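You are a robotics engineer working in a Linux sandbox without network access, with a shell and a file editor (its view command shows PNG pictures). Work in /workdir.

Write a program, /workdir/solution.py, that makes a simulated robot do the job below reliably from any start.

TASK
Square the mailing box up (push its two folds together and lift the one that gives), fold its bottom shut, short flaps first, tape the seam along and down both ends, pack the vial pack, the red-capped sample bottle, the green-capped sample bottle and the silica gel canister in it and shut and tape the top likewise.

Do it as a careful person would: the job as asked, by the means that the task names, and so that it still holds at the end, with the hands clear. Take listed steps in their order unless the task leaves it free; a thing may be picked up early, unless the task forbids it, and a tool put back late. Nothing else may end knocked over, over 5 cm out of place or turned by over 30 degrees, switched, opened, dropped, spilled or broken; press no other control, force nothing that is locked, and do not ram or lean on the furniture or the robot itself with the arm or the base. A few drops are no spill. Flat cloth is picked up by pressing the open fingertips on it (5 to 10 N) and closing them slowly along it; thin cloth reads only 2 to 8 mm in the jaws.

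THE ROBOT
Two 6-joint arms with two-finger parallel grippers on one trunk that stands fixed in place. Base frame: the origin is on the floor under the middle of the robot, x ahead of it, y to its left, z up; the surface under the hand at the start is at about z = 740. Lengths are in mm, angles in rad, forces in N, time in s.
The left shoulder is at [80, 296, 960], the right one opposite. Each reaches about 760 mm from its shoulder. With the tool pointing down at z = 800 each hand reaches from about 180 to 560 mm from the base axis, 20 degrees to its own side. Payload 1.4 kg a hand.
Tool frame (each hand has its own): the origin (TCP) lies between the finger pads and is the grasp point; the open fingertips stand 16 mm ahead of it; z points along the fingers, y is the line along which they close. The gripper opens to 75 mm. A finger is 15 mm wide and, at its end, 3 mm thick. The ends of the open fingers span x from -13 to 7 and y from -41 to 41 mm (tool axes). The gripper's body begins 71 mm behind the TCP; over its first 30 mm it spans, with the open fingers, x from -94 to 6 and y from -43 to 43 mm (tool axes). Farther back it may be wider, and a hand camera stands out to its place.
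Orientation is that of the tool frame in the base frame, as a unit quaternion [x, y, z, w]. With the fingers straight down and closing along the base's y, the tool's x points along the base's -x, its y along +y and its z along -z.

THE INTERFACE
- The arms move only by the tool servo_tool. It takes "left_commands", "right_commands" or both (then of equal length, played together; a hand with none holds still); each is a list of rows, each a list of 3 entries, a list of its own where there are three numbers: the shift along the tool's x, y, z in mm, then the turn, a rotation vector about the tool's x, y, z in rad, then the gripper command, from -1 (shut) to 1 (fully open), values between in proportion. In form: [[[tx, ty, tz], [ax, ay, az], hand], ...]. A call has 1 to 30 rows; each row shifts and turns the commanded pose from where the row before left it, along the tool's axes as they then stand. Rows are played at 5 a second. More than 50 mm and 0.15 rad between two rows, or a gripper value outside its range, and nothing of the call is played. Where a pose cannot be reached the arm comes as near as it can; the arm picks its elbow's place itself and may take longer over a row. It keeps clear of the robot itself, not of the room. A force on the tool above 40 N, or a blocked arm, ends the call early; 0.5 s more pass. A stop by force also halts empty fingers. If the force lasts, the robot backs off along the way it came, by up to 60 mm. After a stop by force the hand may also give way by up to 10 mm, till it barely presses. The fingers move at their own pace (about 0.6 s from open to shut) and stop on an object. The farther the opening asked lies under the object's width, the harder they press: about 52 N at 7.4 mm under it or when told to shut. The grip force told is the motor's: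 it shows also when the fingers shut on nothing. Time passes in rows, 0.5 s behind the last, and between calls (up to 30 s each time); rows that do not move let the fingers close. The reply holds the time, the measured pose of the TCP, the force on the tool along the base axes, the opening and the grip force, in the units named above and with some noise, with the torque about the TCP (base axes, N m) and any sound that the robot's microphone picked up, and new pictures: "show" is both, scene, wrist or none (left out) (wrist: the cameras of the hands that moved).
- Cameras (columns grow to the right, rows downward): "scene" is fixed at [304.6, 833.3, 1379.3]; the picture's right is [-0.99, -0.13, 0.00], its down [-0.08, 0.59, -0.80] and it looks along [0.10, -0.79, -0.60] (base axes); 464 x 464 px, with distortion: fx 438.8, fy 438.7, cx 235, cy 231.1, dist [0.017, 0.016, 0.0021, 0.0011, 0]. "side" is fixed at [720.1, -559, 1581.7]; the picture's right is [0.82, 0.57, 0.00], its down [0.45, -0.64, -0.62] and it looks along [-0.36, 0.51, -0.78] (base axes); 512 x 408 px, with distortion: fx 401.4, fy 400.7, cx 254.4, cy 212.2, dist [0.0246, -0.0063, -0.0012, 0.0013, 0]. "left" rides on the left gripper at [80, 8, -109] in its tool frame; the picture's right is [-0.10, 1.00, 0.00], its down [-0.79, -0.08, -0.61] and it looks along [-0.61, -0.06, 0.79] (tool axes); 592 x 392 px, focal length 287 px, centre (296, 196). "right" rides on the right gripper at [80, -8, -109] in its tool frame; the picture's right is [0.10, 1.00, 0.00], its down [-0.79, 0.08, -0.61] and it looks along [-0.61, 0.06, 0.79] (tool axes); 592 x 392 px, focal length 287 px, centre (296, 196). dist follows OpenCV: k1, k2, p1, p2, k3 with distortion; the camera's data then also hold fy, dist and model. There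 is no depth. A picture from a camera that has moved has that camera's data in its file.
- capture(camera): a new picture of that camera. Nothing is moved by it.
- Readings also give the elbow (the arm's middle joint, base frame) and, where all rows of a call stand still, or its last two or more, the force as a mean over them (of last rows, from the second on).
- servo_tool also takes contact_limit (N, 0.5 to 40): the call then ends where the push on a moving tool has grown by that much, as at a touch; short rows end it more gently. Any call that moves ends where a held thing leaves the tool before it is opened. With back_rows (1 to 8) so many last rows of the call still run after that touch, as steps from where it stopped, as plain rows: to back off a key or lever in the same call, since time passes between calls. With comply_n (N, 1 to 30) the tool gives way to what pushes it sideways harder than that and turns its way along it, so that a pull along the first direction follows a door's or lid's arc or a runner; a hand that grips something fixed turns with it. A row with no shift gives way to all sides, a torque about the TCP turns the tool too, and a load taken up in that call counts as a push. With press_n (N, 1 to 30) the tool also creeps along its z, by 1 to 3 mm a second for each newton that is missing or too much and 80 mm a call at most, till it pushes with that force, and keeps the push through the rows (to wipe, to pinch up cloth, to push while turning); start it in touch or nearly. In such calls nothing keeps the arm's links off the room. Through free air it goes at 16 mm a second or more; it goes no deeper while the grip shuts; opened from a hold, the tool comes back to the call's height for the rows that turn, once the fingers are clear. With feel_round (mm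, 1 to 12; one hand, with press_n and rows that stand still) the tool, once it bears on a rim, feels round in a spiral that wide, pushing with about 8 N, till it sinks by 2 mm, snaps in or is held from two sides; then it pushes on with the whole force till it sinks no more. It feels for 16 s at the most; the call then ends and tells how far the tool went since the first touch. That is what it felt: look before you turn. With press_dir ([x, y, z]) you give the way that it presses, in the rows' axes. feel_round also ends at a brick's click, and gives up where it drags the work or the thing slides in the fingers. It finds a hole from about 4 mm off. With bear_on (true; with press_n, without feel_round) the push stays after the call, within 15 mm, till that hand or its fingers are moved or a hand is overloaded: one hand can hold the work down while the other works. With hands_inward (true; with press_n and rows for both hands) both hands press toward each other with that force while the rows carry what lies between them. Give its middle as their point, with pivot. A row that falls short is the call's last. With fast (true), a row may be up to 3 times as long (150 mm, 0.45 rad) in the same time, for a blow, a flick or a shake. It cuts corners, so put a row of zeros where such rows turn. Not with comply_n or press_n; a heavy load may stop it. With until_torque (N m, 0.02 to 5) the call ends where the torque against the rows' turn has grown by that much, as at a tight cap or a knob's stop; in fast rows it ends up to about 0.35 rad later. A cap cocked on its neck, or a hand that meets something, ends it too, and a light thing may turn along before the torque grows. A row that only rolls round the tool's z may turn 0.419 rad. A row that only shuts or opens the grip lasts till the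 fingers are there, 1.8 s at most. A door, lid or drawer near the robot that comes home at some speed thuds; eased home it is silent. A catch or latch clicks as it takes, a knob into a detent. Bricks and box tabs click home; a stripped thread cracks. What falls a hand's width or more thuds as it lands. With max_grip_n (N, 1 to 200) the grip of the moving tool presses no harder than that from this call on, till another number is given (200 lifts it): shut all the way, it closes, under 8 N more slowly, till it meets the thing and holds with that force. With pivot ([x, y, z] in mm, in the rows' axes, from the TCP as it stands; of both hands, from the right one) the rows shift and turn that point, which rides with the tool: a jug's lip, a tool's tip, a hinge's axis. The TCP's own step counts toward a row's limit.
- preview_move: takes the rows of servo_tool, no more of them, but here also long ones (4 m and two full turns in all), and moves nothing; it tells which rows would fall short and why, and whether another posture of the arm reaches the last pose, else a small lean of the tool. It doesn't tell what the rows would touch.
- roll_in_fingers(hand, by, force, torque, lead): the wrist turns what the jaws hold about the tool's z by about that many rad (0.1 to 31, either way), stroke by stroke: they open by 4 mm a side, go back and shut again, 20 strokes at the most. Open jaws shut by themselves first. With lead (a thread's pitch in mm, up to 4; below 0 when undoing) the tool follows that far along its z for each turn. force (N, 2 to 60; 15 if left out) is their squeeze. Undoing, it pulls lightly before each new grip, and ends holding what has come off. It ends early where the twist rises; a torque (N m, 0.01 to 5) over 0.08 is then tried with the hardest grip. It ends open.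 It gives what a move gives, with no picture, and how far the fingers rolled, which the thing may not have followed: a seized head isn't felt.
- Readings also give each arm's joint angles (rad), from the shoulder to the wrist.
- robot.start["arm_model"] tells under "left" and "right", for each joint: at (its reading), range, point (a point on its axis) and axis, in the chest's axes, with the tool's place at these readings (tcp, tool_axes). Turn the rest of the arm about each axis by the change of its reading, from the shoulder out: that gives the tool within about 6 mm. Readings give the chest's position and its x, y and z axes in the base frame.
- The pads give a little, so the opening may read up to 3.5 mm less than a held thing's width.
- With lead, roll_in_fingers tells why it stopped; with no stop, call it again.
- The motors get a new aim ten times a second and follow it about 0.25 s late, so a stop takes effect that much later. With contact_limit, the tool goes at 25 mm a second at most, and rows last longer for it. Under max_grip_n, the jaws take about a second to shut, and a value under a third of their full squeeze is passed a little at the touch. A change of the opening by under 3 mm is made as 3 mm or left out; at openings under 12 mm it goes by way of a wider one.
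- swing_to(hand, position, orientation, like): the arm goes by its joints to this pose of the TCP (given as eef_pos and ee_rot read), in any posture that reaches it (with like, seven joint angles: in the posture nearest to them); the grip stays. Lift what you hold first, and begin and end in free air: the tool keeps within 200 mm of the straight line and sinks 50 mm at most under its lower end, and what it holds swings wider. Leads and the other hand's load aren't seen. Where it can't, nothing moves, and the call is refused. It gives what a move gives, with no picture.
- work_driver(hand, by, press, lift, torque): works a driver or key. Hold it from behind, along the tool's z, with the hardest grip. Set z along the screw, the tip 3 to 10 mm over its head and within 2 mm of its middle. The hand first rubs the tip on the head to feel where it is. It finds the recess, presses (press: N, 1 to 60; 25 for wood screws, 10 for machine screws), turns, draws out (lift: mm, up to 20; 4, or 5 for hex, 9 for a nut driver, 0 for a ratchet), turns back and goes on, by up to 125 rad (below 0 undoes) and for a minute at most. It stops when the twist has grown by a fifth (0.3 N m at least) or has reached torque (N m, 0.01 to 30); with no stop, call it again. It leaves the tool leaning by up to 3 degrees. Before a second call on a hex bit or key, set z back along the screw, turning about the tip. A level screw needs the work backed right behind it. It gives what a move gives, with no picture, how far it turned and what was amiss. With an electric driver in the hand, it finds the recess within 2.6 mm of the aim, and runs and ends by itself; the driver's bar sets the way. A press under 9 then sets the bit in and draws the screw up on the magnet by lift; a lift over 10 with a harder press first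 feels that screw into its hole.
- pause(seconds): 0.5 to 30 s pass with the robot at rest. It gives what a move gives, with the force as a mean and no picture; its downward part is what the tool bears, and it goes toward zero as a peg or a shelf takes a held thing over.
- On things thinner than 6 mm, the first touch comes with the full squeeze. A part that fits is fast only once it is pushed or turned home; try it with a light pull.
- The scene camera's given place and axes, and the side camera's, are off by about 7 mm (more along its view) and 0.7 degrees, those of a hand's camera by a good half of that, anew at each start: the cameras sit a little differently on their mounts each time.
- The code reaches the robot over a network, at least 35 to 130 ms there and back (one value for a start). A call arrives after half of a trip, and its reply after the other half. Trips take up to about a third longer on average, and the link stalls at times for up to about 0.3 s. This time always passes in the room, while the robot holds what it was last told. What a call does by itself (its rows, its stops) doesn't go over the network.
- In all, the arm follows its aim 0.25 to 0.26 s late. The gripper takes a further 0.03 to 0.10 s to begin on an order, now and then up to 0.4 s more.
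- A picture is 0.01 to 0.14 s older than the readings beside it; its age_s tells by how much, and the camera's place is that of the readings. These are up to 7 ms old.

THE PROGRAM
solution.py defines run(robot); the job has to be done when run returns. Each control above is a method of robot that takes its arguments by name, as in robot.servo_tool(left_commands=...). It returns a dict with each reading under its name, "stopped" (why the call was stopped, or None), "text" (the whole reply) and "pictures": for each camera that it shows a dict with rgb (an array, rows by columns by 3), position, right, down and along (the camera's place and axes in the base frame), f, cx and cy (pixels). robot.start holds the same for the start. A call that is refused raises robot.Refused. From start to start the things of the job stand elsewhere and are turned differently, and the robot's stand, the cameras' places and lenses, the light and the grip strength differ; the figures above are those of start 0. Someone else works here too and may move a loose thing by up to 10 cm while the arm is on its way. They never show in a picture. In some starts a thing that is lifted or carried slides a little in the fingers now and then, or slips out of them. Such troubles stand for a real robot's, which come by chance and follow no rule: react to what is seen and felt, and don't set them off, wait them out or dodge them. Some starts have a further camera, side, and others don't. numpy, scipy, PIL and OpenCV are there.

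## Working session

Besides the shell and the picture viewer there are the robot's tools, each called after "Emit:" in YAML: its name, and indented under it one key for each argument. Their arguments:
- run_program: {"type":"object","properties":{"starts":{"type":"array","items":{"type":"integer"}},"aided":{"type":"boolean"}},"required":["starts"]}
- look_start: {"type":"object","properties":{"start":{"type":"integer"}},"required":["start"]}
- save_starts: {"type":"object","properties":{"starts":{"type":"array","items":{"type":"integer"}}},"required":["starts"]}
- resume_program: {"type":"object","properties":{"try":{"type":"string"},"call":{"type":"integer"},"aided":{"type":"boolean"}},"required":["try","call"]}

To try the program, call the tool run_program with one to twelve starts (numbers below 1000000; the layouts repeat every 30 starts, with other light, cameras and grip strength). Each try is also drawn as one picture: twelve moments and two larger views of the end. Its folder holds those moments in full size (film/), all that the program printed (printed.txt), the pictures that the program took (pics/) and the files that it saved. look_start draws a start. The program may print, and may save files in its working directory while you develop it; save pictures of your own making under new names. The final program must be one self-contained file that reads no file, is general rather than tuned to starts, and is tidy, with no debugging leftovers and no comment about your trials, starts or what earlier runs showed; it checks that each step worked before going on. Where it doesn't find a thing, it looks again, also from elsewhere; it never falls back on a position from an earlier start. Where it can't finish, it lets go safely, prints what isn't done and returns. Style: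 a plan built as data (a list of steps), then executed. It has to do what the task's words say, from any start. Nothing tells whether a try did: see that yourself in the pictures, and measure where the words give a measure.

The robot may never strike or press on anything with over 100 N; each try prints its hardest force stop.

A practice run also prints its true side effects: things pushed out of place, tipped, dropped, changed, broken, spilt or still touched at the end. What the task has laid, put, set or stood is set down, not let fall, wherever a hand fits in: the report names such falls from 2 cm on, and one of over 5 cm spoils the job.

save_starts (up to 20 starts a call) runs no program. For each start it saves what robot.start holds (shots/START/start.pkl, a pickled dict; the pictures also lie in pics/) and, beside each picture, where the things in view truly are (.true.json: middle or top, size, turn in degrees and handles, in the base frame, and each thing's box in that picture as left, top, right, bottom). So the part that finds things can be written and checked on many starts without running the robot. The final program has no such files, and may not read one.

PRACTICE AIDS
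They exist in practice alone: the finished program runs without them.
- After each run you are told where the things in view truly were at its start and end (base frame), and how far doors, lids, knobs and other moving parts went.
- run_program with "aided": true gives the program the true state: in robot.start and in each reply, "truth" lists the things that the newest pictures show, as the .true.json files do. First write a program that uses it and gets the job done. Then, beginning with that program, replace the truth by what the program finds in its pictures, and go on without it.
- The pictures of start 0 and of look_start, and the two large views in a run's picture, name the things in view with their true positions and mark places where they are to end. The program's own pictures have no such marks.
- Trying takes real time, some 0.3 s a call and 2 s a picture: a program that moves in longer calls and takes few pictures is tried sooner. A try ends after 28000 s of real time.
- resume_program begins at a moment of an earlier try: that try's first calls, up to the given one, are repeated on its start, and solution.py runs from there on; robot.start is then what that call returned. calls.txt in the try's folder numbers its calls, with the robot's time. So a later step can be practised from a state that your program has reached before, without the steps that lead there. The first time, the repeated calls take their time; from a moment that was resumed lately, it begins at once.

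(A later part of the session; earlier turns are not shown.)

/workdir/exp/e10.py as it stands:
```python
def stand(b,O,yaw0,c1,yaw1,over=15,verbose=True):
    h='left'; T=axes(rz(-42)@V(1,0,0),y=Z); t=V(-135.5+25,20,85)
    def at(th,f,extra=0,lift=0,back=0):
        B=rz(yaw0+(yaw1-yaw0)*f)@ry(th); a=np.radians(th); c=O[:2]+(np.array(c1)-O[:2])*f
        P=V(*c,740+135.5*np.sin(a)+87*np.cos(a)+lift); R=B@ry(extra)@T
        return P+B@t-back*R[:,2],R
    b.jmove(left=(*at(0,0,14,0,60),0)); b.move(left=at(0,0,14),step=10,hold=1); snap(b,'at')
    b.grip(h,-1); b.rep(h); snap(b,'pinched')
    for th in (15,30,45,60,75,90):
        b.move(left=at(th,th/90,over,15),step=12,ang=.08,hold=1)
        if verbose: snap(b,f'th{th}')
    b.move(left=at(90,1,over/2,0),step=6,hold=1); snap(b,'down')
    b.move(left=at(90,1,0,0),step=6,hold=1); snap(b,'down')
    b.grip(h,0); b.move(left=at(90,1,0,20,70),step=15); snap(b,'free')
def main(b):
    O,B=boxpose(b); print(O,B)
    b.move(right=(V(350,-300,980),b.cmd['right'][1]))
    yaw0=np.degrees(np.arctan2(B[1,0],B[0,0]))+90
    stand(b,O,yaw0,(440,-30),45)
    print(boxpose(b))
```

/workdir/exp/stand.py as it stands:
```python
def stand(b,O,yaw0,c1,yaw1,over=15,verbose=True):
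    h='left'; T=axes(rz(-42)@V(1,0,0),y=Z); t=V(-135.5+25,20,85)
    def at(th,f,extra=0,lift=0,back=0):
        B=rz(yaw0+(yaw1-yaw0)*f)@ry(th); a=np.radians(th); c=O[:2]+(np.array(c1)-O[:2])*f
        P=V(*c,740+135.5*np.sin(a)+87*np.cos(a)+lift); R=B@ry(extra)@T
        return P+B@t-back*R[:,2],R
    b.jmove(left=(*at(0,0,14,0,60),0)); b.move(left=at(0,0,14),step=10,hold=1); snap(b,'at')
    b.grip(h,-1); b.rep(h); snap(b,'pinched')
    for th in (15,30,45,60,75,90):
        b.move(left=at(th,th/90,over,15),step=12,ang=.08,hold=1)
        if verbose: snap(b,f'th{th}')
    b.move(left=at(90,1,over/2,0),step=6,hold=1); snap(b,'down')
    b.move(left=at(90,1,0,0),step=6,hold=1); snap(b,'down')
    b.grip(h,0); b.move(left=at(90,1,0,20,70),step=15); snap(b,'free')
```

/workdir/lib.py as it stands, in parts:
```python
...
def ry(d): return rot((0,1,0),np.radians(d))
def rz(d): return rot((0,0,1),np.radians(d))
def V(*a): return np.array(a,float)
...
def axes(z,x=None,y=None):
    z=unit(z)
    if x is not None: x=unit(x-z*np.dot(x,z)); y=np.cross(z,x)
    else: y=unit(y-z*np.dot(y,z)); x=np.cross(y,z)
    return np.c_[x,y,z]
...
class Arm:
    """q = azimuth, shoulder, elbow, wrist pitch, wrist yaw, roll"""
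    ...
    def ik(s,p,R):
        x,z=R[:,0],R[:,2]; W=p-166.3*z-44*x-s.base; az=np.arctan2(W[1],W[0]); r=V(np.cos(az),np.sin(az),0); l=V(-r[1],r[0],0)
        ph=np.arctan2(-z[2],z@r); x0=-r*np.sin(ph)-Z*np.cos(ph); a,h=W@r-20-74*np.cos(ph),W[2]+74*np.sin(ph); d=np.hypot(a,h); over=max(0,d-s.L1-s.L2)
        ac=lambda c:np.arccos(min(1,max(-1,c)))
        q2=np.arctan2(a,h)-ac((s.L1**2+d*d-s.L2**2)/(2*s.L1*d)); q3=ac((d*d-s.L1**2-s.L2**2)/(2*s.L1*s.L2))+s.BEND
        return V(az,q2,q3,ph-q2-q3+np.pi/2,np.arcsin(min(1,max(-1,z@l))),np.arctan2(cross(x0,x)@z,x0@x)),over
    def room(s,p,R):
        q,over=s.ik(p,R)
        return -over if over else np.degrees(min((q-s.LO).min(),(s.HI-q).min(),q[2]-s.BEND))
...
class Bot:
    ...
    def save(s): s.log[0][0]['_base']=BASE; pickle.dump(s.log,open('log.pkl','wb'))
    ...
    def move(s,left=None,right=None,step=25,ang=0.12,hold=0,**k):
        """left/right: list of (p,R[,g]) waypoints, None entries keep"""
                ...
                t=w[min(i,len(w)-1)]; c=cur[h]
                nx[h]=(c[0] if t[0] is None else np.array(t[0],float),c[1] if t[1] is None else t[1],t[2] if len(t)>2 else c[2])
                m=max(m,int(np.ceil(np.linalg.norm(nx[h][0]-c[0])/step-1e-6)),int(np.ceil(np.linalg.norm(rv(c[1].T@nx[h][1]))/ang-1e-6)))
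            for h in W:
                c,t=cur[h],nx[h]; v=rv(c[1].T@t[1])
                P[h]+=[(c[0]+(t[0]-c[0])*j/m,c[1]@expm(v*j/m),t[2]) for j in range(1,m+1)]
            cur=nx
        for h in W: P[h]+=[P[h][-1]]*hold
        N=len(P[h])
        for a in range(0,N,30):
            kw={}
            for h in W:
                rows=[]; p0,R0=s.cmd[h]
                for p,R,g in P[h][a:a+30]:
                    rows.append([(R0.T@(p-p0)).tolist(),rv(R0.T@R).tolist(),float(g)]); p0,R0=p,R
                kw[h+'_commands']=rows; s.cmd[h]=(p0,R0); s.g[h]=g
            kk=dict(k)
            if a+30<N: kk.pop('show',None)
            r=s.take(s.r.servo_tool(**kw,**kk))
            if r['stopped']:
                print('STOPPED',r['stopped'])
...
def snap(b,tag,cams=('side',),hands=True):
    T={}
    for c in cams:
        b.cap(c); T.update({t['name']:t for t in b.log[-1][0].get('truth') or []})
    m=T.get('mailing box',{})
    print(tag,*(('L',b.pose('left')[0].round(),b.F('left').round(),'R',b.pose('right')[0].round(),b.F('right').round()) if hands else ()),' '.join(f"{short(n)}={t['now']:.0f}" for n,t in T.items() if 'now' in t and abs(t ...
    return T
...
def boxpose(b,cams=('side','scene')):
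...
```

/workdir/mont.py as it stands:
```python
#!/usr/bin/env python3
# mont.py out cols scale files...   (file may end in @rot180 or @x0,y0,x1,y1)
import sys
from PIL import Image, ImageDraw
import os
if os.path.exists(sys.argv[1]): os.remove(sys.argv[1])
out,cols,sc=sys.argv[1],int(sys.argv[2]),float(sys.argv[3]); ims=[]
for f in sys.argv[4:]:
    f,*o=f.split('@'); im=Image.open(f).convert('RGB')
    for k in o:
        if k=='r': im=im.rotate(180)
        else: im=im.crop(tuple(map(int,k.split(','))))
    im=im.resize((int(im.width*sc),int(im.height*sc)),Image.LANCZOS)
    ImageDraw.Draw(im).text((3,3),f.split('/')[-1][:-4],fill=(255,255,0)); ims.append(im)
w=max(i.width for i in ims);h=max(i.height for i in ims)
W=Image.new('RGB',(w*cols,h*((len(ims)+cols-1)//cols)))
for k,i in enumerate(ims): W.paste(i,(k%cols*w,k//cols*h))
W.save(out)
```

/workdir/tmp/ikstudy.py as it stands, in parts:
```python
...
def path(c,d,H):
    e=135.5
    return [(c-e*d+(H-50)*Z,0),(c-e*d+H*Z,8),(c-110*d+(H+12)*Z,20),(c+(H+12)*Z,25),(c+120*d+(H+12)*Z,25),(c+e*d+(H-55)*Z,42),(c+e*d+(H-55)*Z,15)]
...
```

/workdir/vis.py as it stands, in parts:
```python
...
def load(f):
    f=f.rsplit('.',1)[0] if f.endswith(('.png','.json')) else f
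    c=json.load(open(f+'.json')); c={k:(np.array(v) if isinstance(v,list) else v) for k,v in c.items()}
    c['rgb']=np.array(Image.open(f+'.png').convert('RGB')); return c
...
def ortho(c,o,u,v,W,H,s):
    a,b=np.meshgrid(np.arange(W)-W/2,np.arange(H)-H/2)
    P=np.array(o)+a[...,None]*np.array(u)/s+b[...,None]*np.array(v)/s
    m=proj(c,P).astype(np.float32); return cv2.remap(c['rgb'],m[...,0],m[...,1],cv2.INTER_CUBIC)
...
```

Emit:
resume_program:
  try: "runs/011_start0"
  call: 40
  aided: true

```text
start 0: the program ran to its end; ended at 82 s after 29 calls; force stops 0; side effects: none; picture: runs/018_start0/film.png
truly, at the start (base frame, mm): mailing box middle [427.0, 32.0, 742.0], turned -87.0 degrees; vial pack middle [358.0, 258.0, 759.0], turned -87.0 degrees; mailing box inside top [383.0, 30.0, 828.0], turned -87.0 degrees; red-capped sample bottle middle [301.0, -331.0, 775.0], turned -74.0 degrees; green-capped sample bottle middle [554.0, 244.0, 775.0], turned 61.0 degrees; silica gel canister middle [598.0, 375.0, 761.0], turned -93.0 degrees; mailing box back bottom flap middle [341.0, -142.0, 752.0], turned to 0.0 degrees (shut 90.0, open 0.0); mailing box right bottom flap middle [347.0, -177.0, 745.0], turned to -0.0 degrees (shut 90.0, open 0.0); mailing box back wall middle [435.0, -138.0, 752.0], turned to 178.0 degrees (shut 90.0, open 0.0); mailing box right wall middle [437.0, -173.0, 745.0], turned to 2.0 degrees (shut 90.0, open 0.0); mailing box front bottom flap middle [333.0, 28.0, 742.0], turned to 0.0 degrees (shut 90.0, open 0.0); mailing box left bottom flap middle [336.0, 63.0, 749.0], turned to 0.0 degrees (shut 90.0, open 0.0); mailing box left wall middle [426.0, 67.0, 749.0], turned to 2.0 degrees (shut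 90.0, open 0.0); mailing box back top flap middle [529.0, -133.0, 752.0], turned to 0.0 degrees (shut 90.0, open 0.0); mailing box right top flap middle [527.0, -169.0, 745.0], turned to -0.0 degrees (shut 90.0, open 0.0); mailing box front top flap middle [521.0, 36.0, 742.0], turned to 0.0 degrees (shut 90.0, open 0.0)
truly, at the end (base frame, mm): mailing box middle [428.0, 31.0, 742.0], turned -88.0 degrees; vial pack middle [358.0, 258.0, 759.0], turned -87.0 degrees; mailing box inside top [383.0, 29.0, 828.0], turned -88.0 degrees; red-capped sample bottle middle [301.0, -331.0, 775.0], turned -74.0 degrees; green-capped sample bottle middle [554.0, 245.0, 775.0], turned 62.0 degrees; silica gel canister middle [598.0, 375.0, 761.0], turned -93.0 degrees; mailing box left top flap middle [516.0, 101.0, 811.0], turned to 1.2 degrees (shut 90.0, open 0.0); mailing box left wall middle [426.0, 99.0, 811.0], turned to 51.2 degrees (shut 90.0, open 0.0); mailing box back top flap middle [525.0, -72.0, 878.0], turned to 0.0 degrees (shut 90.0, open 0.0); mailing box back wall middle [431.0, -75.0, 878.0], turned to 128.8 degrees (shut 90.0, open 0.0); mailing box right bottom flap middle [344.0, -147.0, 809.0], turned to -0.0 degrees (shut 90.0, open 0.0); mailing box back bottom flap middle [338.0, -79.0, 877.0], turned to 0.7 degrees (shut 90.0, open 0.0); mailing box right wall middle [434.0, -144.0, 809.0], turned to 51.2 degrees (shut 90.0, open 0.0); mailing box left bottom flap middle [336.0, 95.0, 810.0], turned to 1.5 degrees (shut 90.0, open 0.0); mailing box front top flap middle [522.0, 34.0, 742.0], turned to 0.1 degrees (shut 90.0, open 0.0); mailing box right top flap middle [524.0, -141.0, 809.0], turned to -0.0 degrees (shut 90.0, open 0.0)
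truly, parts that move: mailing box back bottom flap turns from 90 (shut) to 0 (open) degrees: 0 at the start, 0 to 0.7 on the way, 0.7 at the end; mailing box right bottom flap turns from 90 (shut) to 0 (open) degrees: -0 at the start, -0 to -0 on the way, -0 at the end; mailing box back wall turns from 90 (shut) to 0 (open) degrees: 178 at the start, 91.8 to 178 on the way, 128.8 at the end; mailing box right wall turns from 90 (shut) to 0 (open) degrees: 2 at the start, 2 to 88.2 on the way, 51.2 at the end; mailing box front bottom flap turns from 90 (shut) to 0 (open) degrees: 0 at the start, 0 to 0.1 on the way, 0.1 at the end; mailing box left bottom flap turns from 90 (shut) to 0 (open) degrees: 0 at the start, 0 to 1.5 on the way, 1.5 at the end; mailing box left wall turns from 90 (shut) to 0 (open) degrees: 2 at the start, 2 to 88.2 on the way, 51.2 at the end; mailing box back top flap turns from 90 (shut) to 0 (open) degrees: 0 at the start, 0 to 0 on the way, 0 at the end
pose rw=88 bw=92 lw=88 [426.0, 31.0, 742.0] -89.0 0
[426.5  29.  829. ] [[ 0.  0. -1.]
 [-1.  0. -0.]
 [ 0.  1.  0.]]
IK short left [271.6  86.1 922.8] -5.524405286692579 [-66.    3.8 180.5 -83.   23.9  75.9]
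  TXT left hand out of reach, approached as far as the arm can: row 19 (row 19: joint 3 at its end (1 is at the shoulder); short by 8.0 mm and 0.035 rad)
at L [341.  56. 887.] [-1.  1. -1.] R [ 350. -299.  978.] [-0.  0. -1.] lw=51 bw=129 rw=51 [428.0, 31.0, 742.0] -88.0 0
 t64.3 l p[341.7  56.1 886.8] dp[ 26.1   9.3 -25.2] dR[0.7 6.6 5.7] F[-0.6  0.4 -0.1] w0.0 g40.1  
pinched L [342.  56. 887.] [-1.  0. -0.] R [ 349. -300.  978.] [ 0. -0. -0.] lw=51 bw=129 rw=51 [428.0, 31.0, 742.0] -88.0 0
th15 L [377.  36. 953.] [ 0. -0. -1.] R [ 349. -300.  978.] [-1.  1. -0.] bw=129 lw=51 rw=51 [428.0, 31.0, 742.0] -88.0 0
th30 L [416.  28. 994.] [-2.  2. -2.] R [ 349. -300.  978.] [ 0.  1. -0.] bw=129 lw=51 rw=51 [428.0, 31.0, 742.0] -88.0 0
th45 L [ 452.   28. 1014.] [-2.  2. -0.] R [ 349. -300.  978.] [0. 2. 0.] bw=129 lw=51 rw=51 [428.0, 31.0, 742.0] -88.0 0
th60 L [ 484.   36. 1014.] [-4.  2. -1.] R [ 349. -300.  978.] [-0.  1. -1.] bw=129 lw=51 rw=51 [428.0, 31.0, 742.0] -88.0 0
th75 L [508.  50. 995.] [-3.  3. -2.] R [ 350. -300.  978.] [-1.  1. -1.] bw=129 lw=51 rw=51 [428.0, 31.0, 742.0] -88.0 0
th90 L [521.  68. 960.] [ 1. -0.  2.] R [ 350. -300.  978.] [ 0. -0. -0.] lw=51 bw=129 rw=51 [428.0, 31.0, 742.0] -88.0 0
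down L [519.  68. 939.] [ 2. -1.  1.] R [ 350. -300.  978.] [ 0.  0. -0.] lw=51 bw=129 rw=51 [428.0, 31.0, 742.0] -88.0 0
down L [519.  68. 939.] [ 3. -2.  1.] R [ 350. -300.  978.] [ 0. -0. -0.] lw=51 bw=129 rw=51 [428.0, 31.0, 742.0] -88.0 0
free L [ 491.   96. 1012.] [ 2. -0. -1.] R [ 350. -300.  978.] [ 0.  1. -1.] lw=51 bw=129 rw=51 [428.0, 31.0, 742.0] -88.0 0
pose lw=51 bw=129 rw=51 [428.0, 31.0, 742.0] -88.0 0
(array([430. , -22.5, 810. ]), array([[ 0.,  0., -1.],
       [-1., -0., -0.],
       [-0.,  1.,  0.]]))
```

```bash
cd /workdir; ./pic 18 side 4 1.0 100,20,420,330 1:13
```

```text
12
```

View /workdir/tmp/m.png

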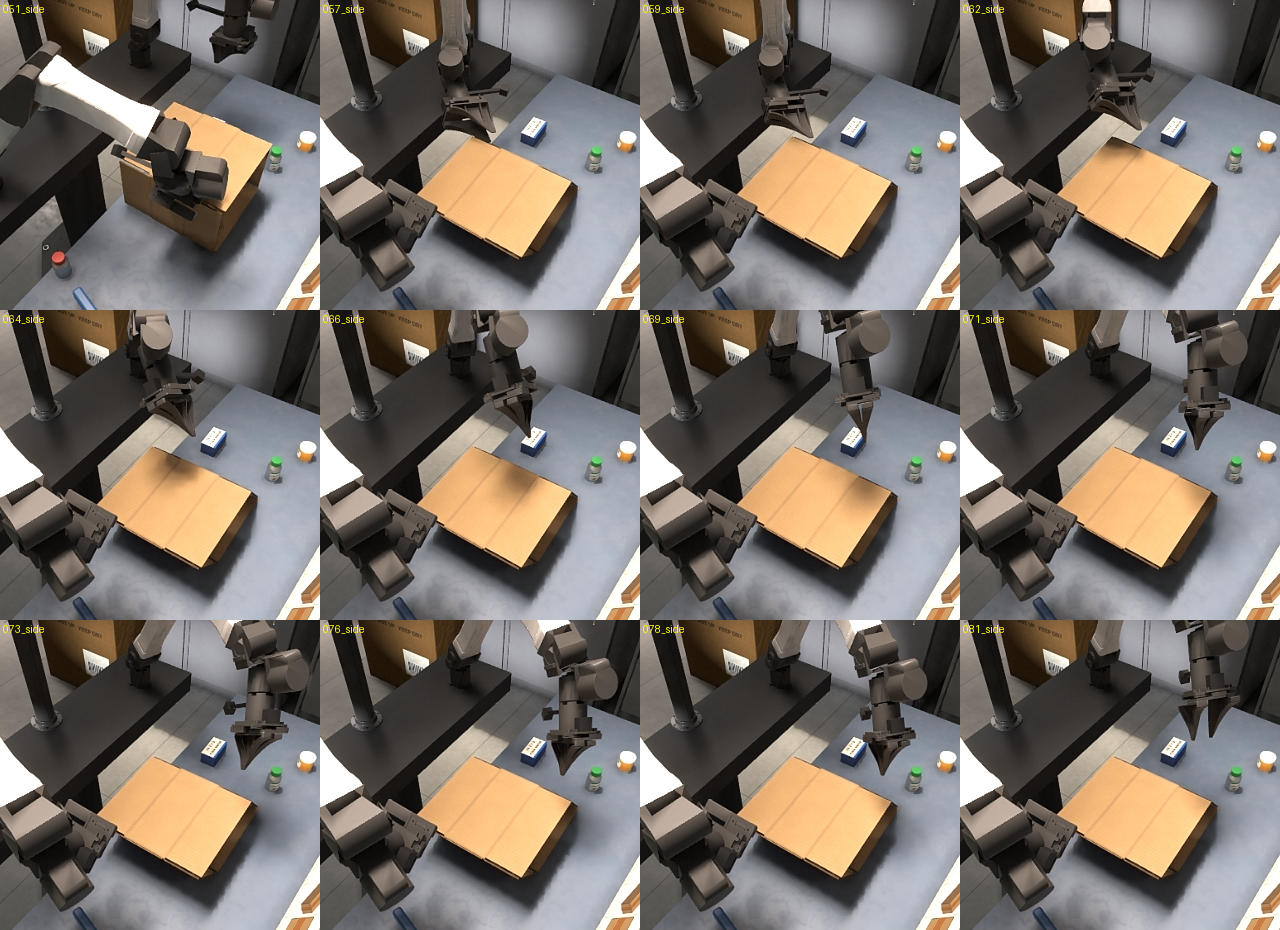

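```bash
cd /workdir; python3 - <<'E'
s=open('lib.py').read()
s=s.replace("""        N=len(P[h])
""","""        N=len(P[h])
        for h in W:
            m=[s.arm[h].room(p,R) for p,R,g in P[h]]; i=int(np.argmin(m))
            if m[i]<1: print('UNREACHABLE',h,i,N,round(m[i],1),P[h][i][0],np.degrees(s.arm[h].ik(*P[h][i][:2])[0]))
""")
open('lib.py','w').write(s)
E
cat > tmp/s2.py <<'E'
import sys; sys.path.insert(0,'/workdir')
from lib import *
A=Arm(V(60,300,959.8))
for x,y in ((426,30),(450,0),(480,0),(450,-50)):
  for a in (-30,-42,-55):
    out=[]
    for ex in (10,20,30):
      T=axes(rz(a)@V(1,0,0),y=Z); R=ry(ex)@T; p=V(x-110,y+20,912)
      out.append([round(A.room(p-k*R[:,2],R)) for k in (0,55)])
    print(x,y,a,out)
E
python3 tmp/s2.py; python3 - <<'E'
import json,glob
for i in range(30):
    for f in glob.glob(f'/workdir/shots/{i}/pics/*.true.json'):
        t=[t for t in json.load(open(f))['things'] if 'leaflet' in t['name']]
        if t: print(i,t[0]['centre'],t[0]['yaw'],end='; '); break
E
```

```text
426 30 -30 [[2, 1], [13, 6], [18, 14]]
426 30 -42 [[-8, -18], [7, -3], [11, 5]]
426 30 -55 [[-17, -38], [3, -7], [7, -1]]
450 0 -30 [[8, 6], [22, 13], [27, 20]]
450 0 -42 [[-1, -7], [16, 5], [20, 11]]
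450 0 -55 [[-7, -18], [11, 1], [15, 6]]
480 0 -30 [[9, 6], [25, 16], [30, 23]]
480 0 -42 [[2, -4], [20, 9], [24, 15]]
480 0 -55 [[-3, -12], [14, 6], [20, 11]]
450 -50 -30 [[15, 14], [33, 24], [37, 30]]
450 -50 -42 [[7, 2], [26, 15], [29, 20]]
450 -50 -55 [[0, -8], [16, 9], [24, 13]]
28 [460.0, -456.0, 873.0] -128.0; 
```

```bash
cd /workdir; ls shots/28/pics; cat > tmp/lay.py <<'E'
import sys; sys.path.insert(0,'/workdir')
from vis import *
import glob
ims=[]
for i in range(30):
    fs=glob.glob(f'shots/{i}/pics/*side.png'); c=load(fs[0] if fs else glob.glob(f'shots/{i}/pics/*scene.png')[0])
    im=ortho(c,(550,0,750),(0,-1,0),(-1,0,0),380,230,.25)
    if fs:
        c2=load(glob.glob(f'shots/{i}/pics/*scene.png')[0]); im2=ortho(c2,(550,0,750),(0,-1,0),(-1,0,0),380,230,.25); k=im.sum(2)==0; im[k]=im2[k]
    cv2.putText(im,str(i)+('' if fs else ' noside'),(3,14),0,.5,(255,255,0),2)
    for x in (300,500,700):
        for y in (-600,-300,0,300,600): cv2.circle(im,(int(190-y*.25),int(115-(x-550)*.25)),1,(0,255,0),-1)
    ims.append(im)
Image.fromarray(np.vstack([np.hstack(ims[k:k+5]) for k in range(0,30,5)])).save('tmp/m.png')
E
python3 tmp/lay.py
```

```text
000_left.json
000_left.png
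000_left.true.json
000_right.json
000_right.png
000_right.true.json
000_scene.json
000_scene.png
000_scene.true.json
000_side.json
000_side.png
000_side.true.json
```

View /workdir/tmp/m.png

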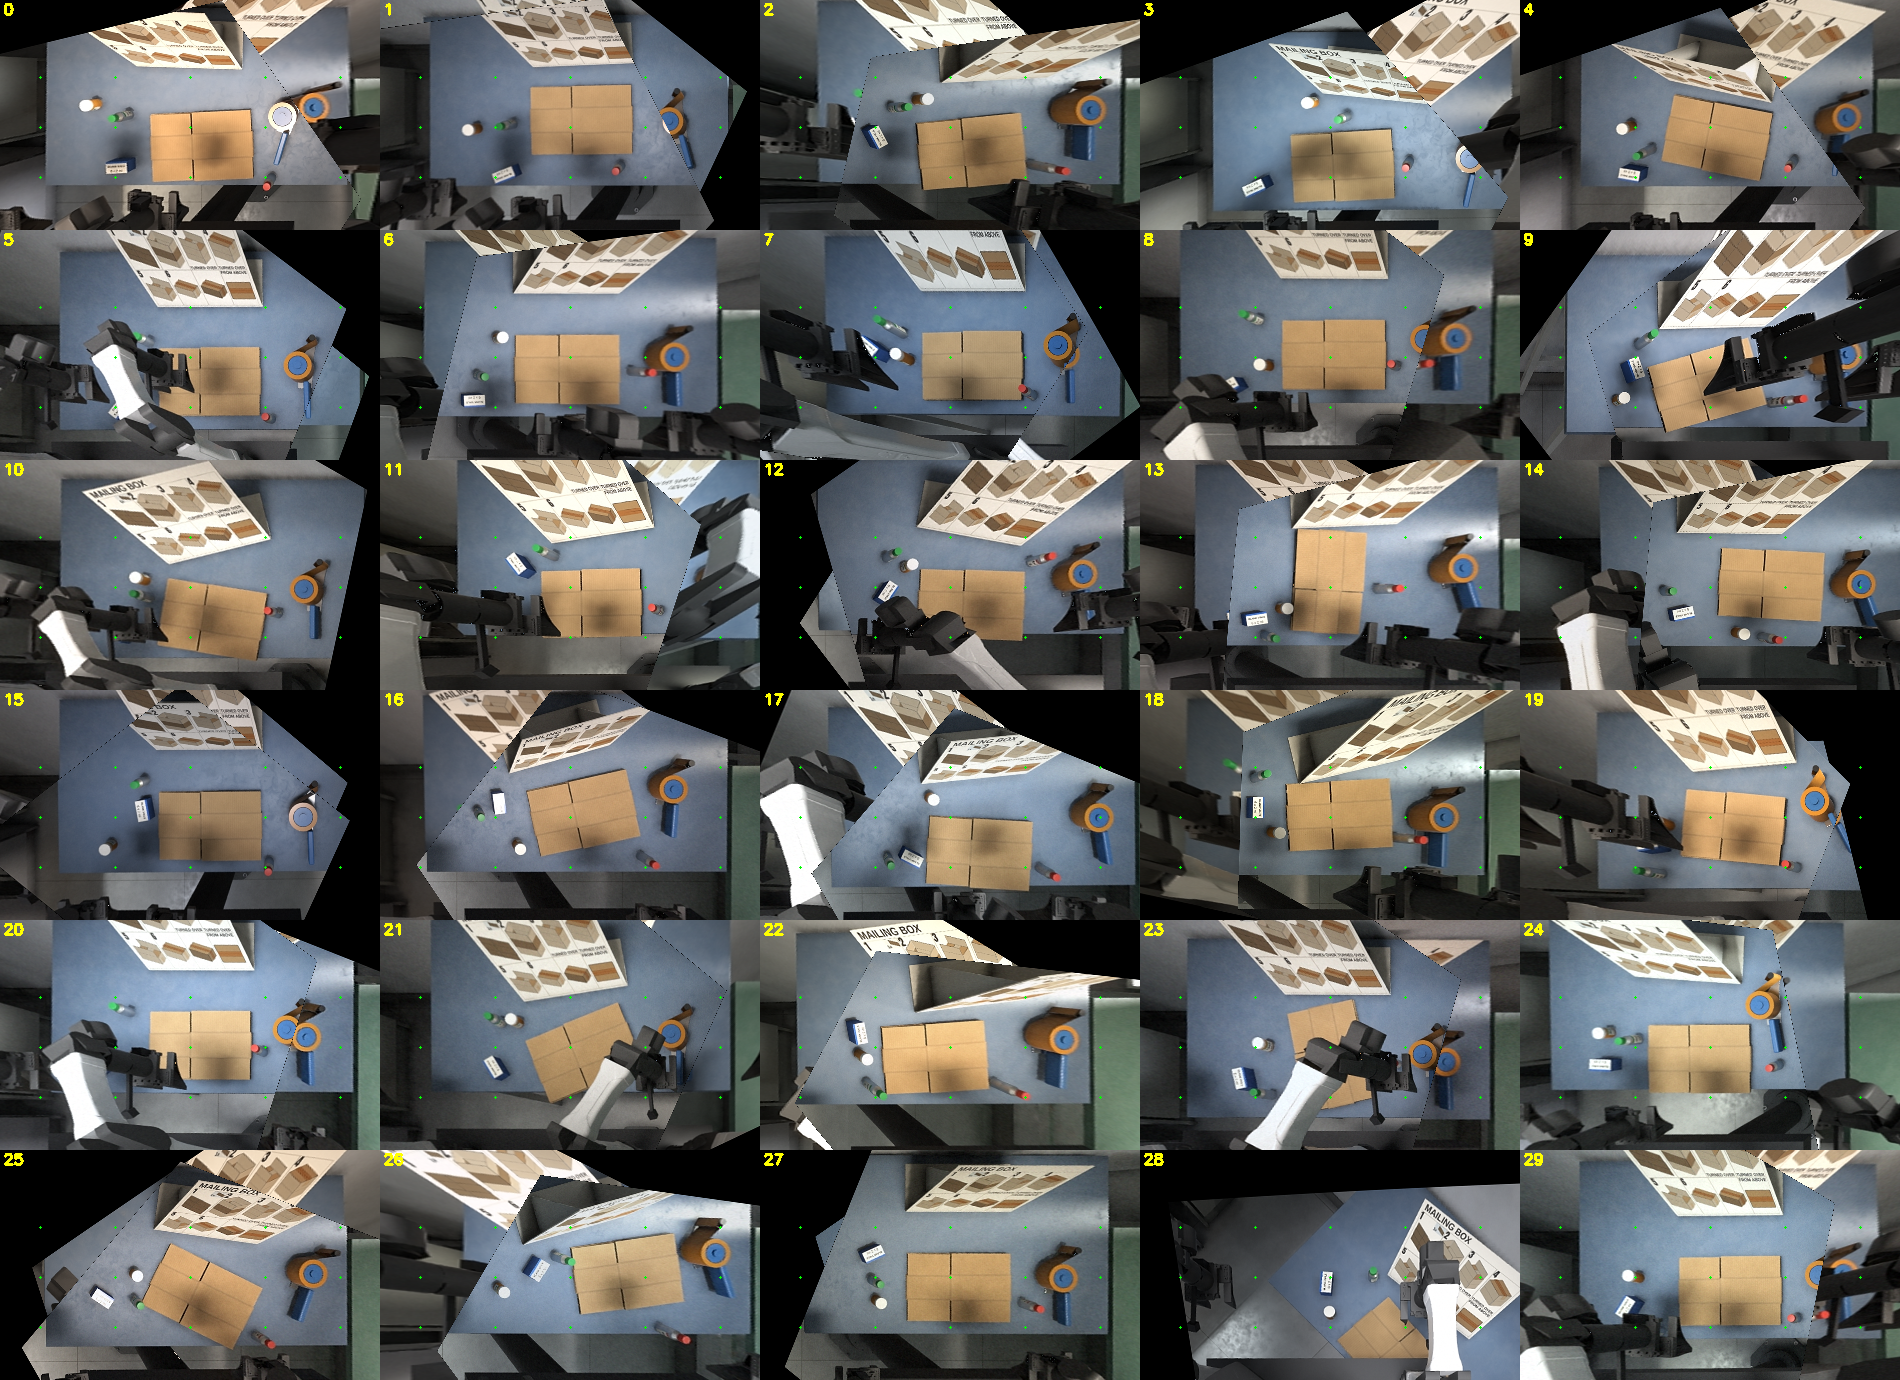

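```bash
cd /workdir; ./mont.py tmp/m.png 4 0.8 shots/28/pics/000_{side,scene,left,right}.png; python3 - <<'E'
import pickle,json,glob
for i in (28,):
    s=pickle.load(open(f'shots/{i}/start.pkl','rb')); print(s['text'][:900])
    T={}
    for f in glob.glob(f'shots/{i}/pics/*.true.json'):
        for t in json.load(open(f))['things']: T[t['name']]=t
    for n,t in T.items():
        if 'flap' not in n: print(n,t.get('centre'),t.get('yaw'))
for i in range(30):
    s=pickle.load(open(f'shots/{i}/start.pkl','rb')); print(i,s['chest position'],s['chest axes'][0],s['left_eef_pos'],s['right_eef_pos'])
E
```

```text
time_s: 0.0
left_eef_pos: [302.2, 300.5, 1013.5]
left_ee_rot: [0.003, 1.0, 0.003, -0.009]
left_contact_force: [-0.3, 0.1, -0.3]
left_ft_torque: [0.03, 0.03, 0.02]
left_width: 74.9
left_grip_force: 0.0
left_joint angles: [0.003, 0.077, 0.0, 1.614, 1.468, 1.576, -0.003]
left_elbow: [100.2, 300.0, 1223.0]
right_eef_pos: [252.4, -301.0, 1015.0]
right_ee_rot: [-0.005, 1.0, 0.003, 0.0]
right_contact_force: [-0.2, 0.4, 0.2]
right_ft_torque: [0.0, 0.02, 0.0]
right_width: 74.9
right_grip_force: 0.2
right_joint angles: [-0.007, -0.129, 0.0, 1.806, 1.464, 1.566, -0.016]
right_elbow: [45.8, -300.0, 1222.0]
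chest position: [-0.0, -0.1, 960.1]
chest axes: [[1.0, 0.0004, 0.0], [-0.0004, 1.0, 0.0], [0.0, 0.0, 1.0]]
mailing box [249.0, -208.0, 742.0] -140.0
vial pack [472.0, 11.0, 759.0] -5.0
mailing box inside None -140.0
red-capped sample bottle [61.0, -519.0, 775.0] -11.0
green-capped sample bottle [503.0, -173.0, 775.0] -50.0
silica gel canister [356.0, -2.0, 761.0] 9.0
mailing box left wall [276.0, -186.0, 749.0] None
mailing box back wall [119.0, -318.0, 752.0] None
packing leaflet [460.0, -456.0, 873.0] -128.0
0 [-0.0, 0.0, 959.8] [1.0, 0.0, 0.0] [313.5, 239.7, 1024.8] [317.1, -102.1, 983.0]
1 [-0.1, 0.1, 959.9] [1.0, 0.0, 0.0] [318.0, 236.8, 983.9] [268.1, -52.7, 984.4]
2 [-0.0, 0.0, 960.1] [1.0, 0.0, 0.0] [334.3, 206.4, 983.5] [315.2, -107.9, 983.0]
3 [0.2, 0.1, 960.0] [1.0, 0.0, 0.0] [255.8, 94.1, 1017.7] [262.7, -75.3, 982.9]
4 [0.1, -0.2, 960.1] [1.0, 0.0, 0.0] [222.9, 499.4, 1032.6] [269.5, -43.9, 982.8]
5 [0.0, -0.0, 960.1] [1.0, 0.0, 0.0] [286.6, 168.2, 983.9] [314.8, -109.5, 983.2]
6 [-0.1, -0.0, 960.0] [1.0, 0.0, 0.0] [272.0, 285.0, 983.1] [269.9, -45.3, 983.1]
7 [-0.0, 0.1, 960.0] [1.0, 0.0, 0.0] [244.1, 477.9, 1015.2] [267.4, -58.4, 982.8]
8 [0.2, 0.0, 959.9] [1.0, 0.0, 0.0] [226.4, 497.3, 981.9] [262.8, -76.3, 982.7]
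9 [-0.0, -0.1, 960.1] [1.0, 0.0, 0.0] [291.3, 265.0, 982.6] [271.4, -24.2, 983.1]
10 [0.1, 0.1, 959.8] [1.0, 0.0, 0.0] [298.3, 150.8, 982.9] [263.6, -73.3, 983.3]
11 [-0.3, -0.1, 959.9] [1.0, 0.0, 0.0] [299.2, 147.1, 983.5] [302.0, -136.0, 983.0]
12 [0.0, -0.0, 960.0] [1.0, 0.0, 0.0] [244.7, 483.6, 1009.3] [311.0, -121.5, 1003.4]
13 [0.1, -0.0, 960.1] [1.0, 0.0, 0.0] [299.0, 147.3, 984.6] [266.5, -60.0, 984.1]
14 [-0.1, 0.2, 960.1] [1.0, 0.0, 0.0] [289.9, 421.0, 982.4] [293.5, -160.2, 984.4]
15 [-0.1, 0.1, 960.0] [1.0, 0.0, 0.0] [290.3, 161.9, 983.7] [266.9, -58.8, 983.3]
16 [-0.1, -0.1, 960.3] [1.0, 0.0, 0.0] [233.0, 499.2, 1016.9] [260.8, -80.3, 983.6]
17 [-0.1, 0.0, 960.0] [1.0, 0.0, 0.0] [305.8, 131.4, 983.4] [301.4, -141.5, 1004.4]
18 [0.1, 0.1, 960.0] [1.0, 0.0, 0.0] [313.2, 241.1, 1010.0] [261.3, -79.9, 982.2]
19 [0.0, 0.2, 960.0] [1.0, 0.0, 0.0] [302.8, 137.9, 1006.0] [306.1, -131.9, 983.5]
20 [0.0, 0.1, 960.2] [1.0, 0.0, 0.0] [309.0, 246.3, 1006.7] [317.8, -104.3, 983.2]
21 [0.0, -0.1, 959.9] [1.0, 0.0, 0.0] [236.1, 489.9, 982.3] [282.7, -430.4, 981.3]
22 [-0.2, -0.0, 960.0] [1.0, 0.0, 0.0] [184.5, 524.4, 982.3] [273.4, 3.2, 983.2]
23 [-0.0, -0.1, 960.0] [1.0, 0.0, 0.0] [233.0, 492.3, 1016.1] [285.9, -427.5, 1011.8]
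24 [0.1, 0.1, 960.1] [1.0, 0.0, 0.0] [287.2, 272.4, 1013.3] [269.5, -45.6, 982.5]
25 [-0.0, -0.0, 959.9] [1.0, 0.0, 0.0] [227.7, 500.5, 982.5] [270.9, -36.8, 983.0]
26 [-0.1, 0.1, 960.0] [1.0, 0.0, 0.0] [285.4, 429.7, 981.9] [338.8, -202.8, 984.2]
27 [-0.0, -0.0, 960.0] [1.0, 0.0, 0.0] [222.6, 506.6, 982.2] [265.8, -63.5, 983.1]
28 [-0.0, -0.1, 960.1] [1.0, 0.0004, 0.0] [302.2, 300.5, 1013.5] [252.4, -301.0, 1015.0]
29 [0.1, -0.1, 959.9] [1.0, 0.0, 0.0] [295.6, 155.4, 983.2] [258.4, -89.9, 1008.4]
```

View /workdir/tmp/m.png

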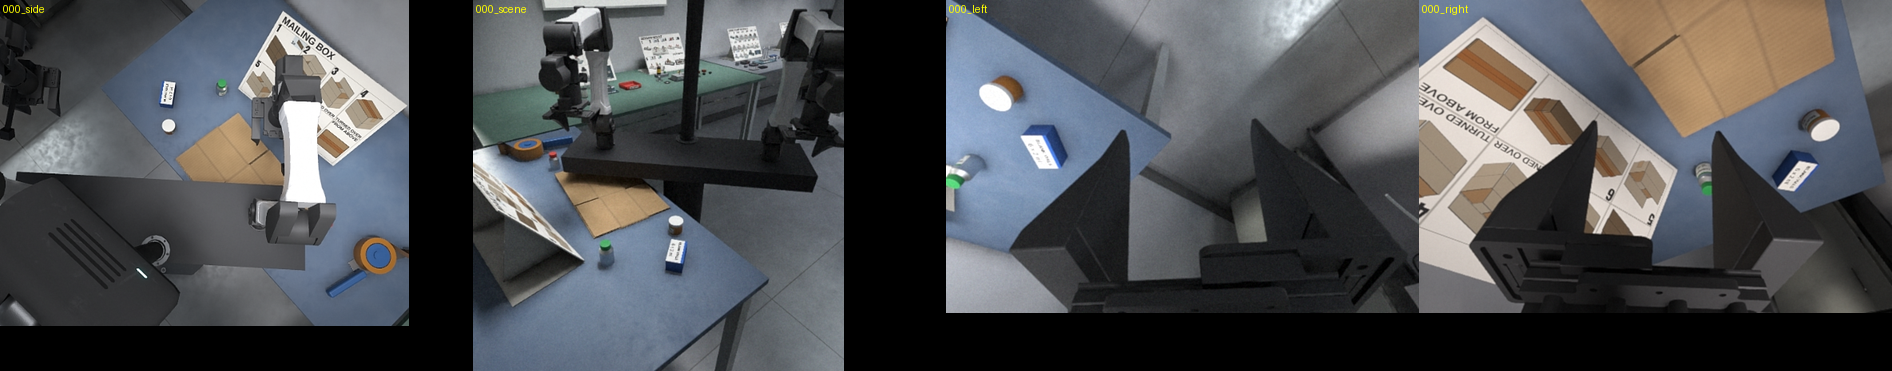

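```bash
cd /workdir
sed -i 's/rz(-42)@V/rz(-32)@V/; s/at(0,0,14,0,60)/at(0,0,22,0,50)/; s/at(0,0,14)/at(0,0,22)/; s/25,20,85/25,25,85/' exp/stand.py
sed -i 's/    b.jmove(left=(\*at(0,0,22,0,50),0))/    p,R=at(0,0,22,0,50); b.jmove(left=(V(300,260,1050),rz(-20)@ry(-20)@R,0)); snap(b,"via"); b.jmove(left=(p,R)); snap(b,"pre")/' exp/stand.py
cat exp/stand.py > exp/e10.py; cat >> exp/e10.py <<'E'
def main(b):
    O,B=boxpose(b); print(O,B)
    b.move(right=[(b.cmd['right'][0]+V(0,-30,30),None),(V(350,-300,980),None)]); snap(b,'right away')
    yaw0=np.degrees(np.arctan2(B[1,0],B[0,0]))+90
    stand(b,O,yaw0,(440,-30),45)
    print(boxpose(b))
E
./mk exp/e10.py 11 40; cat exp/stand.py
```

```text
/workdir/runs/011_start0 None 40 53.0 s capture
def stand(b,O,yaw0,c1,yaw1,over=15,verbose=True):
    h='left'; T=axes(rz(-32)@V(1,0,0),y=Z); t=V(-135.5+25,25,85)
    def at(th,f,extra=0,lift=0,back=0):
        B=rz(yaw0+(yaw1-yaw0)*f)@ry(th); a=np.radians(th); c=O[:2]+(np.array(c1)-O[:2])*f
        P=V(*c,740+135.5*np.sin(a)+87*np.cos(a)+lift); R=B@ry(extra)@T
        return P+B@t-back*R[:,2],R
    p,R=at(0,0,22,0,50); b.jmove(left=(V(300,260,1050),rz(-20)@ry(-20)@R,0)); snap(b,"via"); b.jmove(left=(p,R)); snap(b,"pre"); b.move(left=at(0,0,22),step=10,hold=1); snap(b,'at')
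    b.grip(h,-1); b.rep(h); snap(b,'pinched')
    for th in (15,30,45,60,75,90):
        b.move(left=at(th,th/90,over,15),step=12,ang=.08,hold=1)
        if verbose: snap(b,f'th{th}')
    b.move(left=at(90,1,over/2,0),step=6,hold=1); snap(b,'down')
    b.move(left=at(90,1,0,0),step=6,hold=1); snap(b,'down')
    b.grip(h,0); b.move(left=at(90,1,0,20,70),step=15); snap(b,'free')
```

Emit:
resume_program:
  try: "runs/011_start0"
  call: 40
  aided: true

```text
start 0: the program ran to its end; ended at 86 s after 33 calls; force stops 0; side effects: none; picture: runs/019_start0/film.png
truly, at the start (base frame, mm): mailing box middle [427.0, 32.0, 742.0], turned -87.0 degrees; vial pack middle [358.0, 258.0, 759.0], turned -87.0 degrees; mailing box inside top [383.0, 30.0, 828.0], turned -87.0 degrees; red-capped sample bottle middle [301.0, -331.0, 775.0], turned -74.0 degrees; green-capped sample bottle middle [554.0, 244.0, 775.0], turned 61.0 degrees; silica gel canister middle [598.0, 375.0, 761.0], turned -93.0 degrees; mailing box back bottom flap middle [341.0, -142.0, 752.0], turned to 0.0 degrees (shut 90.0, open 0.0); mailing box right bottom flap middle [347.0, -177.0, 745.0], turned to -0.0 degrees (shut 90.0, open 0.0); mailing box back wall middle [435.0, -138.0, 752.0], turned to 178.0 degrees (shut 90.0, open 0.0); mailing box right wall middle [437.0, -173.0, 745.0], turned to 2.0 degrees (shut 90.0, open 0.0); mailing box front bottom flap middle [333.0, 28.0, 742.0], turned to 0.0 degrees (shut 90.0, open 0.0); mailing box left bottom flap middle [336.0, 63.0, 749.0], turned to 0.0 degrees (shut 90.0, open 0.0); mailing box left wall middle [426.0, 67.0, 749.0], turned to 2.0 degrees (shut 90.0, open 0.0); mailing box back top flap middle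 [529.0, -133.0, 752.0], turned to 0.0 degrees (shut 90.0, open 0.0); mailing box right top flap middle [527.0, -169.0, 745.0], turned to -0.0 degrees (shut 90.0, open 0.0); mailing box front top flap middle [521.0, 36.0, 742.0], turned to 0.0 degrees (shut 90.0, open 0.0)
truly, at the end (base frame, mm): mailing box middle [354.0, -96.0, 876.0], turned -46.0 degrees; vial pack middle [358.0, 258.0, 759.0], turned -87.0 degrees; mailing box inside top [416.0, -36.0, 921.0], turned -46.0 degrees; red-capped sample bottle middle [301.0, -331.0, 775.0], turned -74.0 degrees; green-capped sample bottle middle [554.0, 245.0, 775.0], turned 62.0 degrees; silica gel canister middle [598.0, 375.0, 761.0], turned -93.0 degrees; mailing box back bottom flap middle [494.0, 7.0, 970.0], turned to -0.9 degrees (shut 90.0, open 0.0); mailing box left bottom flap middle [339.0, 43.0, 966.0], turned to 0.0 degrees (shut 90.0, open 0.0); mailing box front bottom flap middle [354.0, -96.0, 970.0], turned to 1.1 degrees (shut 90.0, open 0.0); mailing box back wall middle [494.0, 6.0, 876.0], turned to 97.9 degrees (shut 90.0, open 0.0); mailing box left wall middle [339.0, 43.0, 876.0], turned to 82.1 degrees (shut 90.0, open 0.0); mailing box right bottom flap middle [508.0, -133.0, 966.0], turned to -0.0 degrees (shut 90.0, open 0.0); mailing box right wall middle [508.0, -133.0, 876.0], turned to 82.1 degrees (shut 90.0, open 0.0); mailing box front top flap middle [355.0, -96.0, 783.0], turned to 1.4 degrees (shut 90.0, open 0.0); mailing box back top flap middle [493.0, 5.0, 783.0], turned to 1.7 degrees (shut 90.0, open 0.0); mailing box right top flap middle [508.0, -133.0, 787.0], turned to -0.0 degrees (shut 90.0, open 0.0)
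truly, parts that move: mailing box back bottom flap turns from 90 (shut) to 0 (open) degrees: 0 at the start, -13.4 to 3.9 on the way, -0.9 at the end; mailing box right bottom flap turns from 90 (shut) to 0 (open) degrees: -0 at the start, -0 to -0 on the way, -0 at the end; mailing box back wall turns from 90 (shut) to 0 (open) degrees: 178 at the start, 91.8 to 178 on the way, 97.9 at the end; mailing box right wall turns from 90 (shut) to 0 (open) degrees: 2 at the start, 2 to 88.2 on the way, 82.1 at the end; mailing box front bottom flap turns from 90 (shut) to 0 (open) degrees: 0 at the start, 0 to 1.2 on the way, 1.1 at the end; mailing box left bottom flap turns from 90 (shut) to 0 (open) degrees: 0 at the start, 0 to 0 on the way, 0 at the end; mailing box left wall turns from 90 (shut) to 0 (open) degrees: 2 at the start, 2 to 88.2 on the way, 82.1 at the end; mailing box back top flap turns from 90 (shut) to 0 (open) degrees: 0 at the start, 0 to 3.7 on the way, 1.7 at the end
pose rw=88 bw=92 lw=88 [426.0, 31.0, 742.0] -89.0 0
[426.5  29.  829. ] [[ 0.  0. -1.]
 [-1.  0. -0.]
 [ 0.  1.  0.]]
right away L [300. 330. 947.] [ 1.  0. -0.] R [ 352. -299.  978.] [1. 0. 0.] lw=88 rw=88 bw=92 [426.0, 31.0, 742.0] -89.0 0
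via L [ 300.  260. 1048.] [1. 1. 2.] R [ 352. -299.  978.] [ 2. -0. -0.] rw=88 lw=88 bw=92 [426.0, 31.0, 742.0] -89.0 0
pre L [276.  79. 926.] [ 0.  2. -0.] R [ 352. -299.  978.] [ 2. -1. -0.] bw=95 lw=85 rw=85 [424.0, 33.0, 742.0] -87.0 0
at L [314.  53. 910.] [-1.  1.  1.] R [ 352. -299.  978.] [ 2.  0. -1.] bw=95 lw=85 rw=85 [424.0, 33.0, 742.0] -87.0 0
 t68.1 l p[318.   48.3 925. ] dp[ 2.5 -3.5 13. ] dR[-0.6 -2.8 -0.4] F[-0.4  1.9  3.2] w2.7 g52.3  
pinched L [318.  48. 925.] [-0.  2.  3.] R [ 351. -299.  978.] [ 2. -1.  0.] bbf=-13 bw=97 lw=83 rw=83 [421.0, 35.0, 744.0] -87.0 2
th15 L [343.  32. 982.] [-2.  1. -0.] R [ 351. -299.  978.] [2. 0. 0.] bbf=-6 bw=98 lw=82 rw=82 ftf=4 [387.0, 22.0, 782.0] -80.0 20
th30 L [ 373.   21. 1026.] [-2.  2. -3.] R [ 351. -299.  978.] [ 2. -1. -0.] bbf=-5 bw=98 lw=82 rw=82 [361.0, -2.0, 819.0] -73.0 36
th45 L [ 406.   18. 1046.] [-3.  2. -3.] R [ 351. -299.  979.] [1. 0. 1.] bbf=-4 bw=98 lw=82 rw=82 [342.0, -28.0, 849.0] -67.0 53
th60 L [ 436.   23. 1048.] [-2.  2. -3.] R [ 351. -299.  979.] [ 0. -1.  0.] bbf=-4 bw=98 lw=82 rw=82 [334.0, -53.0, 874.0] -60.0 68
th75 L [ 463.   36. 1032.] [-3.  3. -3.] R [ 351. -299.  979.] [ 1.  1. -0.] bbf=-4 bw=98 lw=82 rw=82 [340.0, -74.0, 890.0] -53.0 82
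th90 L [482.  52. 997.] [-9.  3. -4.] R [ 351. -299.  979.] [ 2.  0. -0.] bbf=-4 bw=98 lw=82 rw=82 [350.0, -94.0, 898.0] -46.0 97
down L [478.  48. 994.] [ 2. -0.  4.] R [ 351. -299.  979.] [ 2. -0.  0.] bw=98 lw=82 rw=82 [355.0, -94.0, 891.0] -46.0 95
down L [476.  45. 993.] [ 5. -4.  7.] R [ 351. -299.  979.] [ 2. -0. -0.] bbf=4 bw=98 lw=82 rw=82 btf=4 [357.0, -94.0, 887.0] -46.0 94
free L [ 457.   74. 1060.] [-5.  1. -4.] R [ 351. -299.  979.] [ 1. -1. -0.] bw=98 lw=82 rw=82 [354.0, -96.0, 876.0] -46.0 90
pose bw=98 lw=82 rw=82 [354.0, -96.0, 876.0] -46.0 90
(array([423.5, -45. , 876. ]), array([[ 0.7,  0.7,  0. ],
       [-0.7,  0.7,  0. ],
       [ 0. , -0. ,  1. ]]))
```

```bash
cd /workdir; ./pic 19 side 5 1.0 100,20,420,330 1:16
```

```text
15
```

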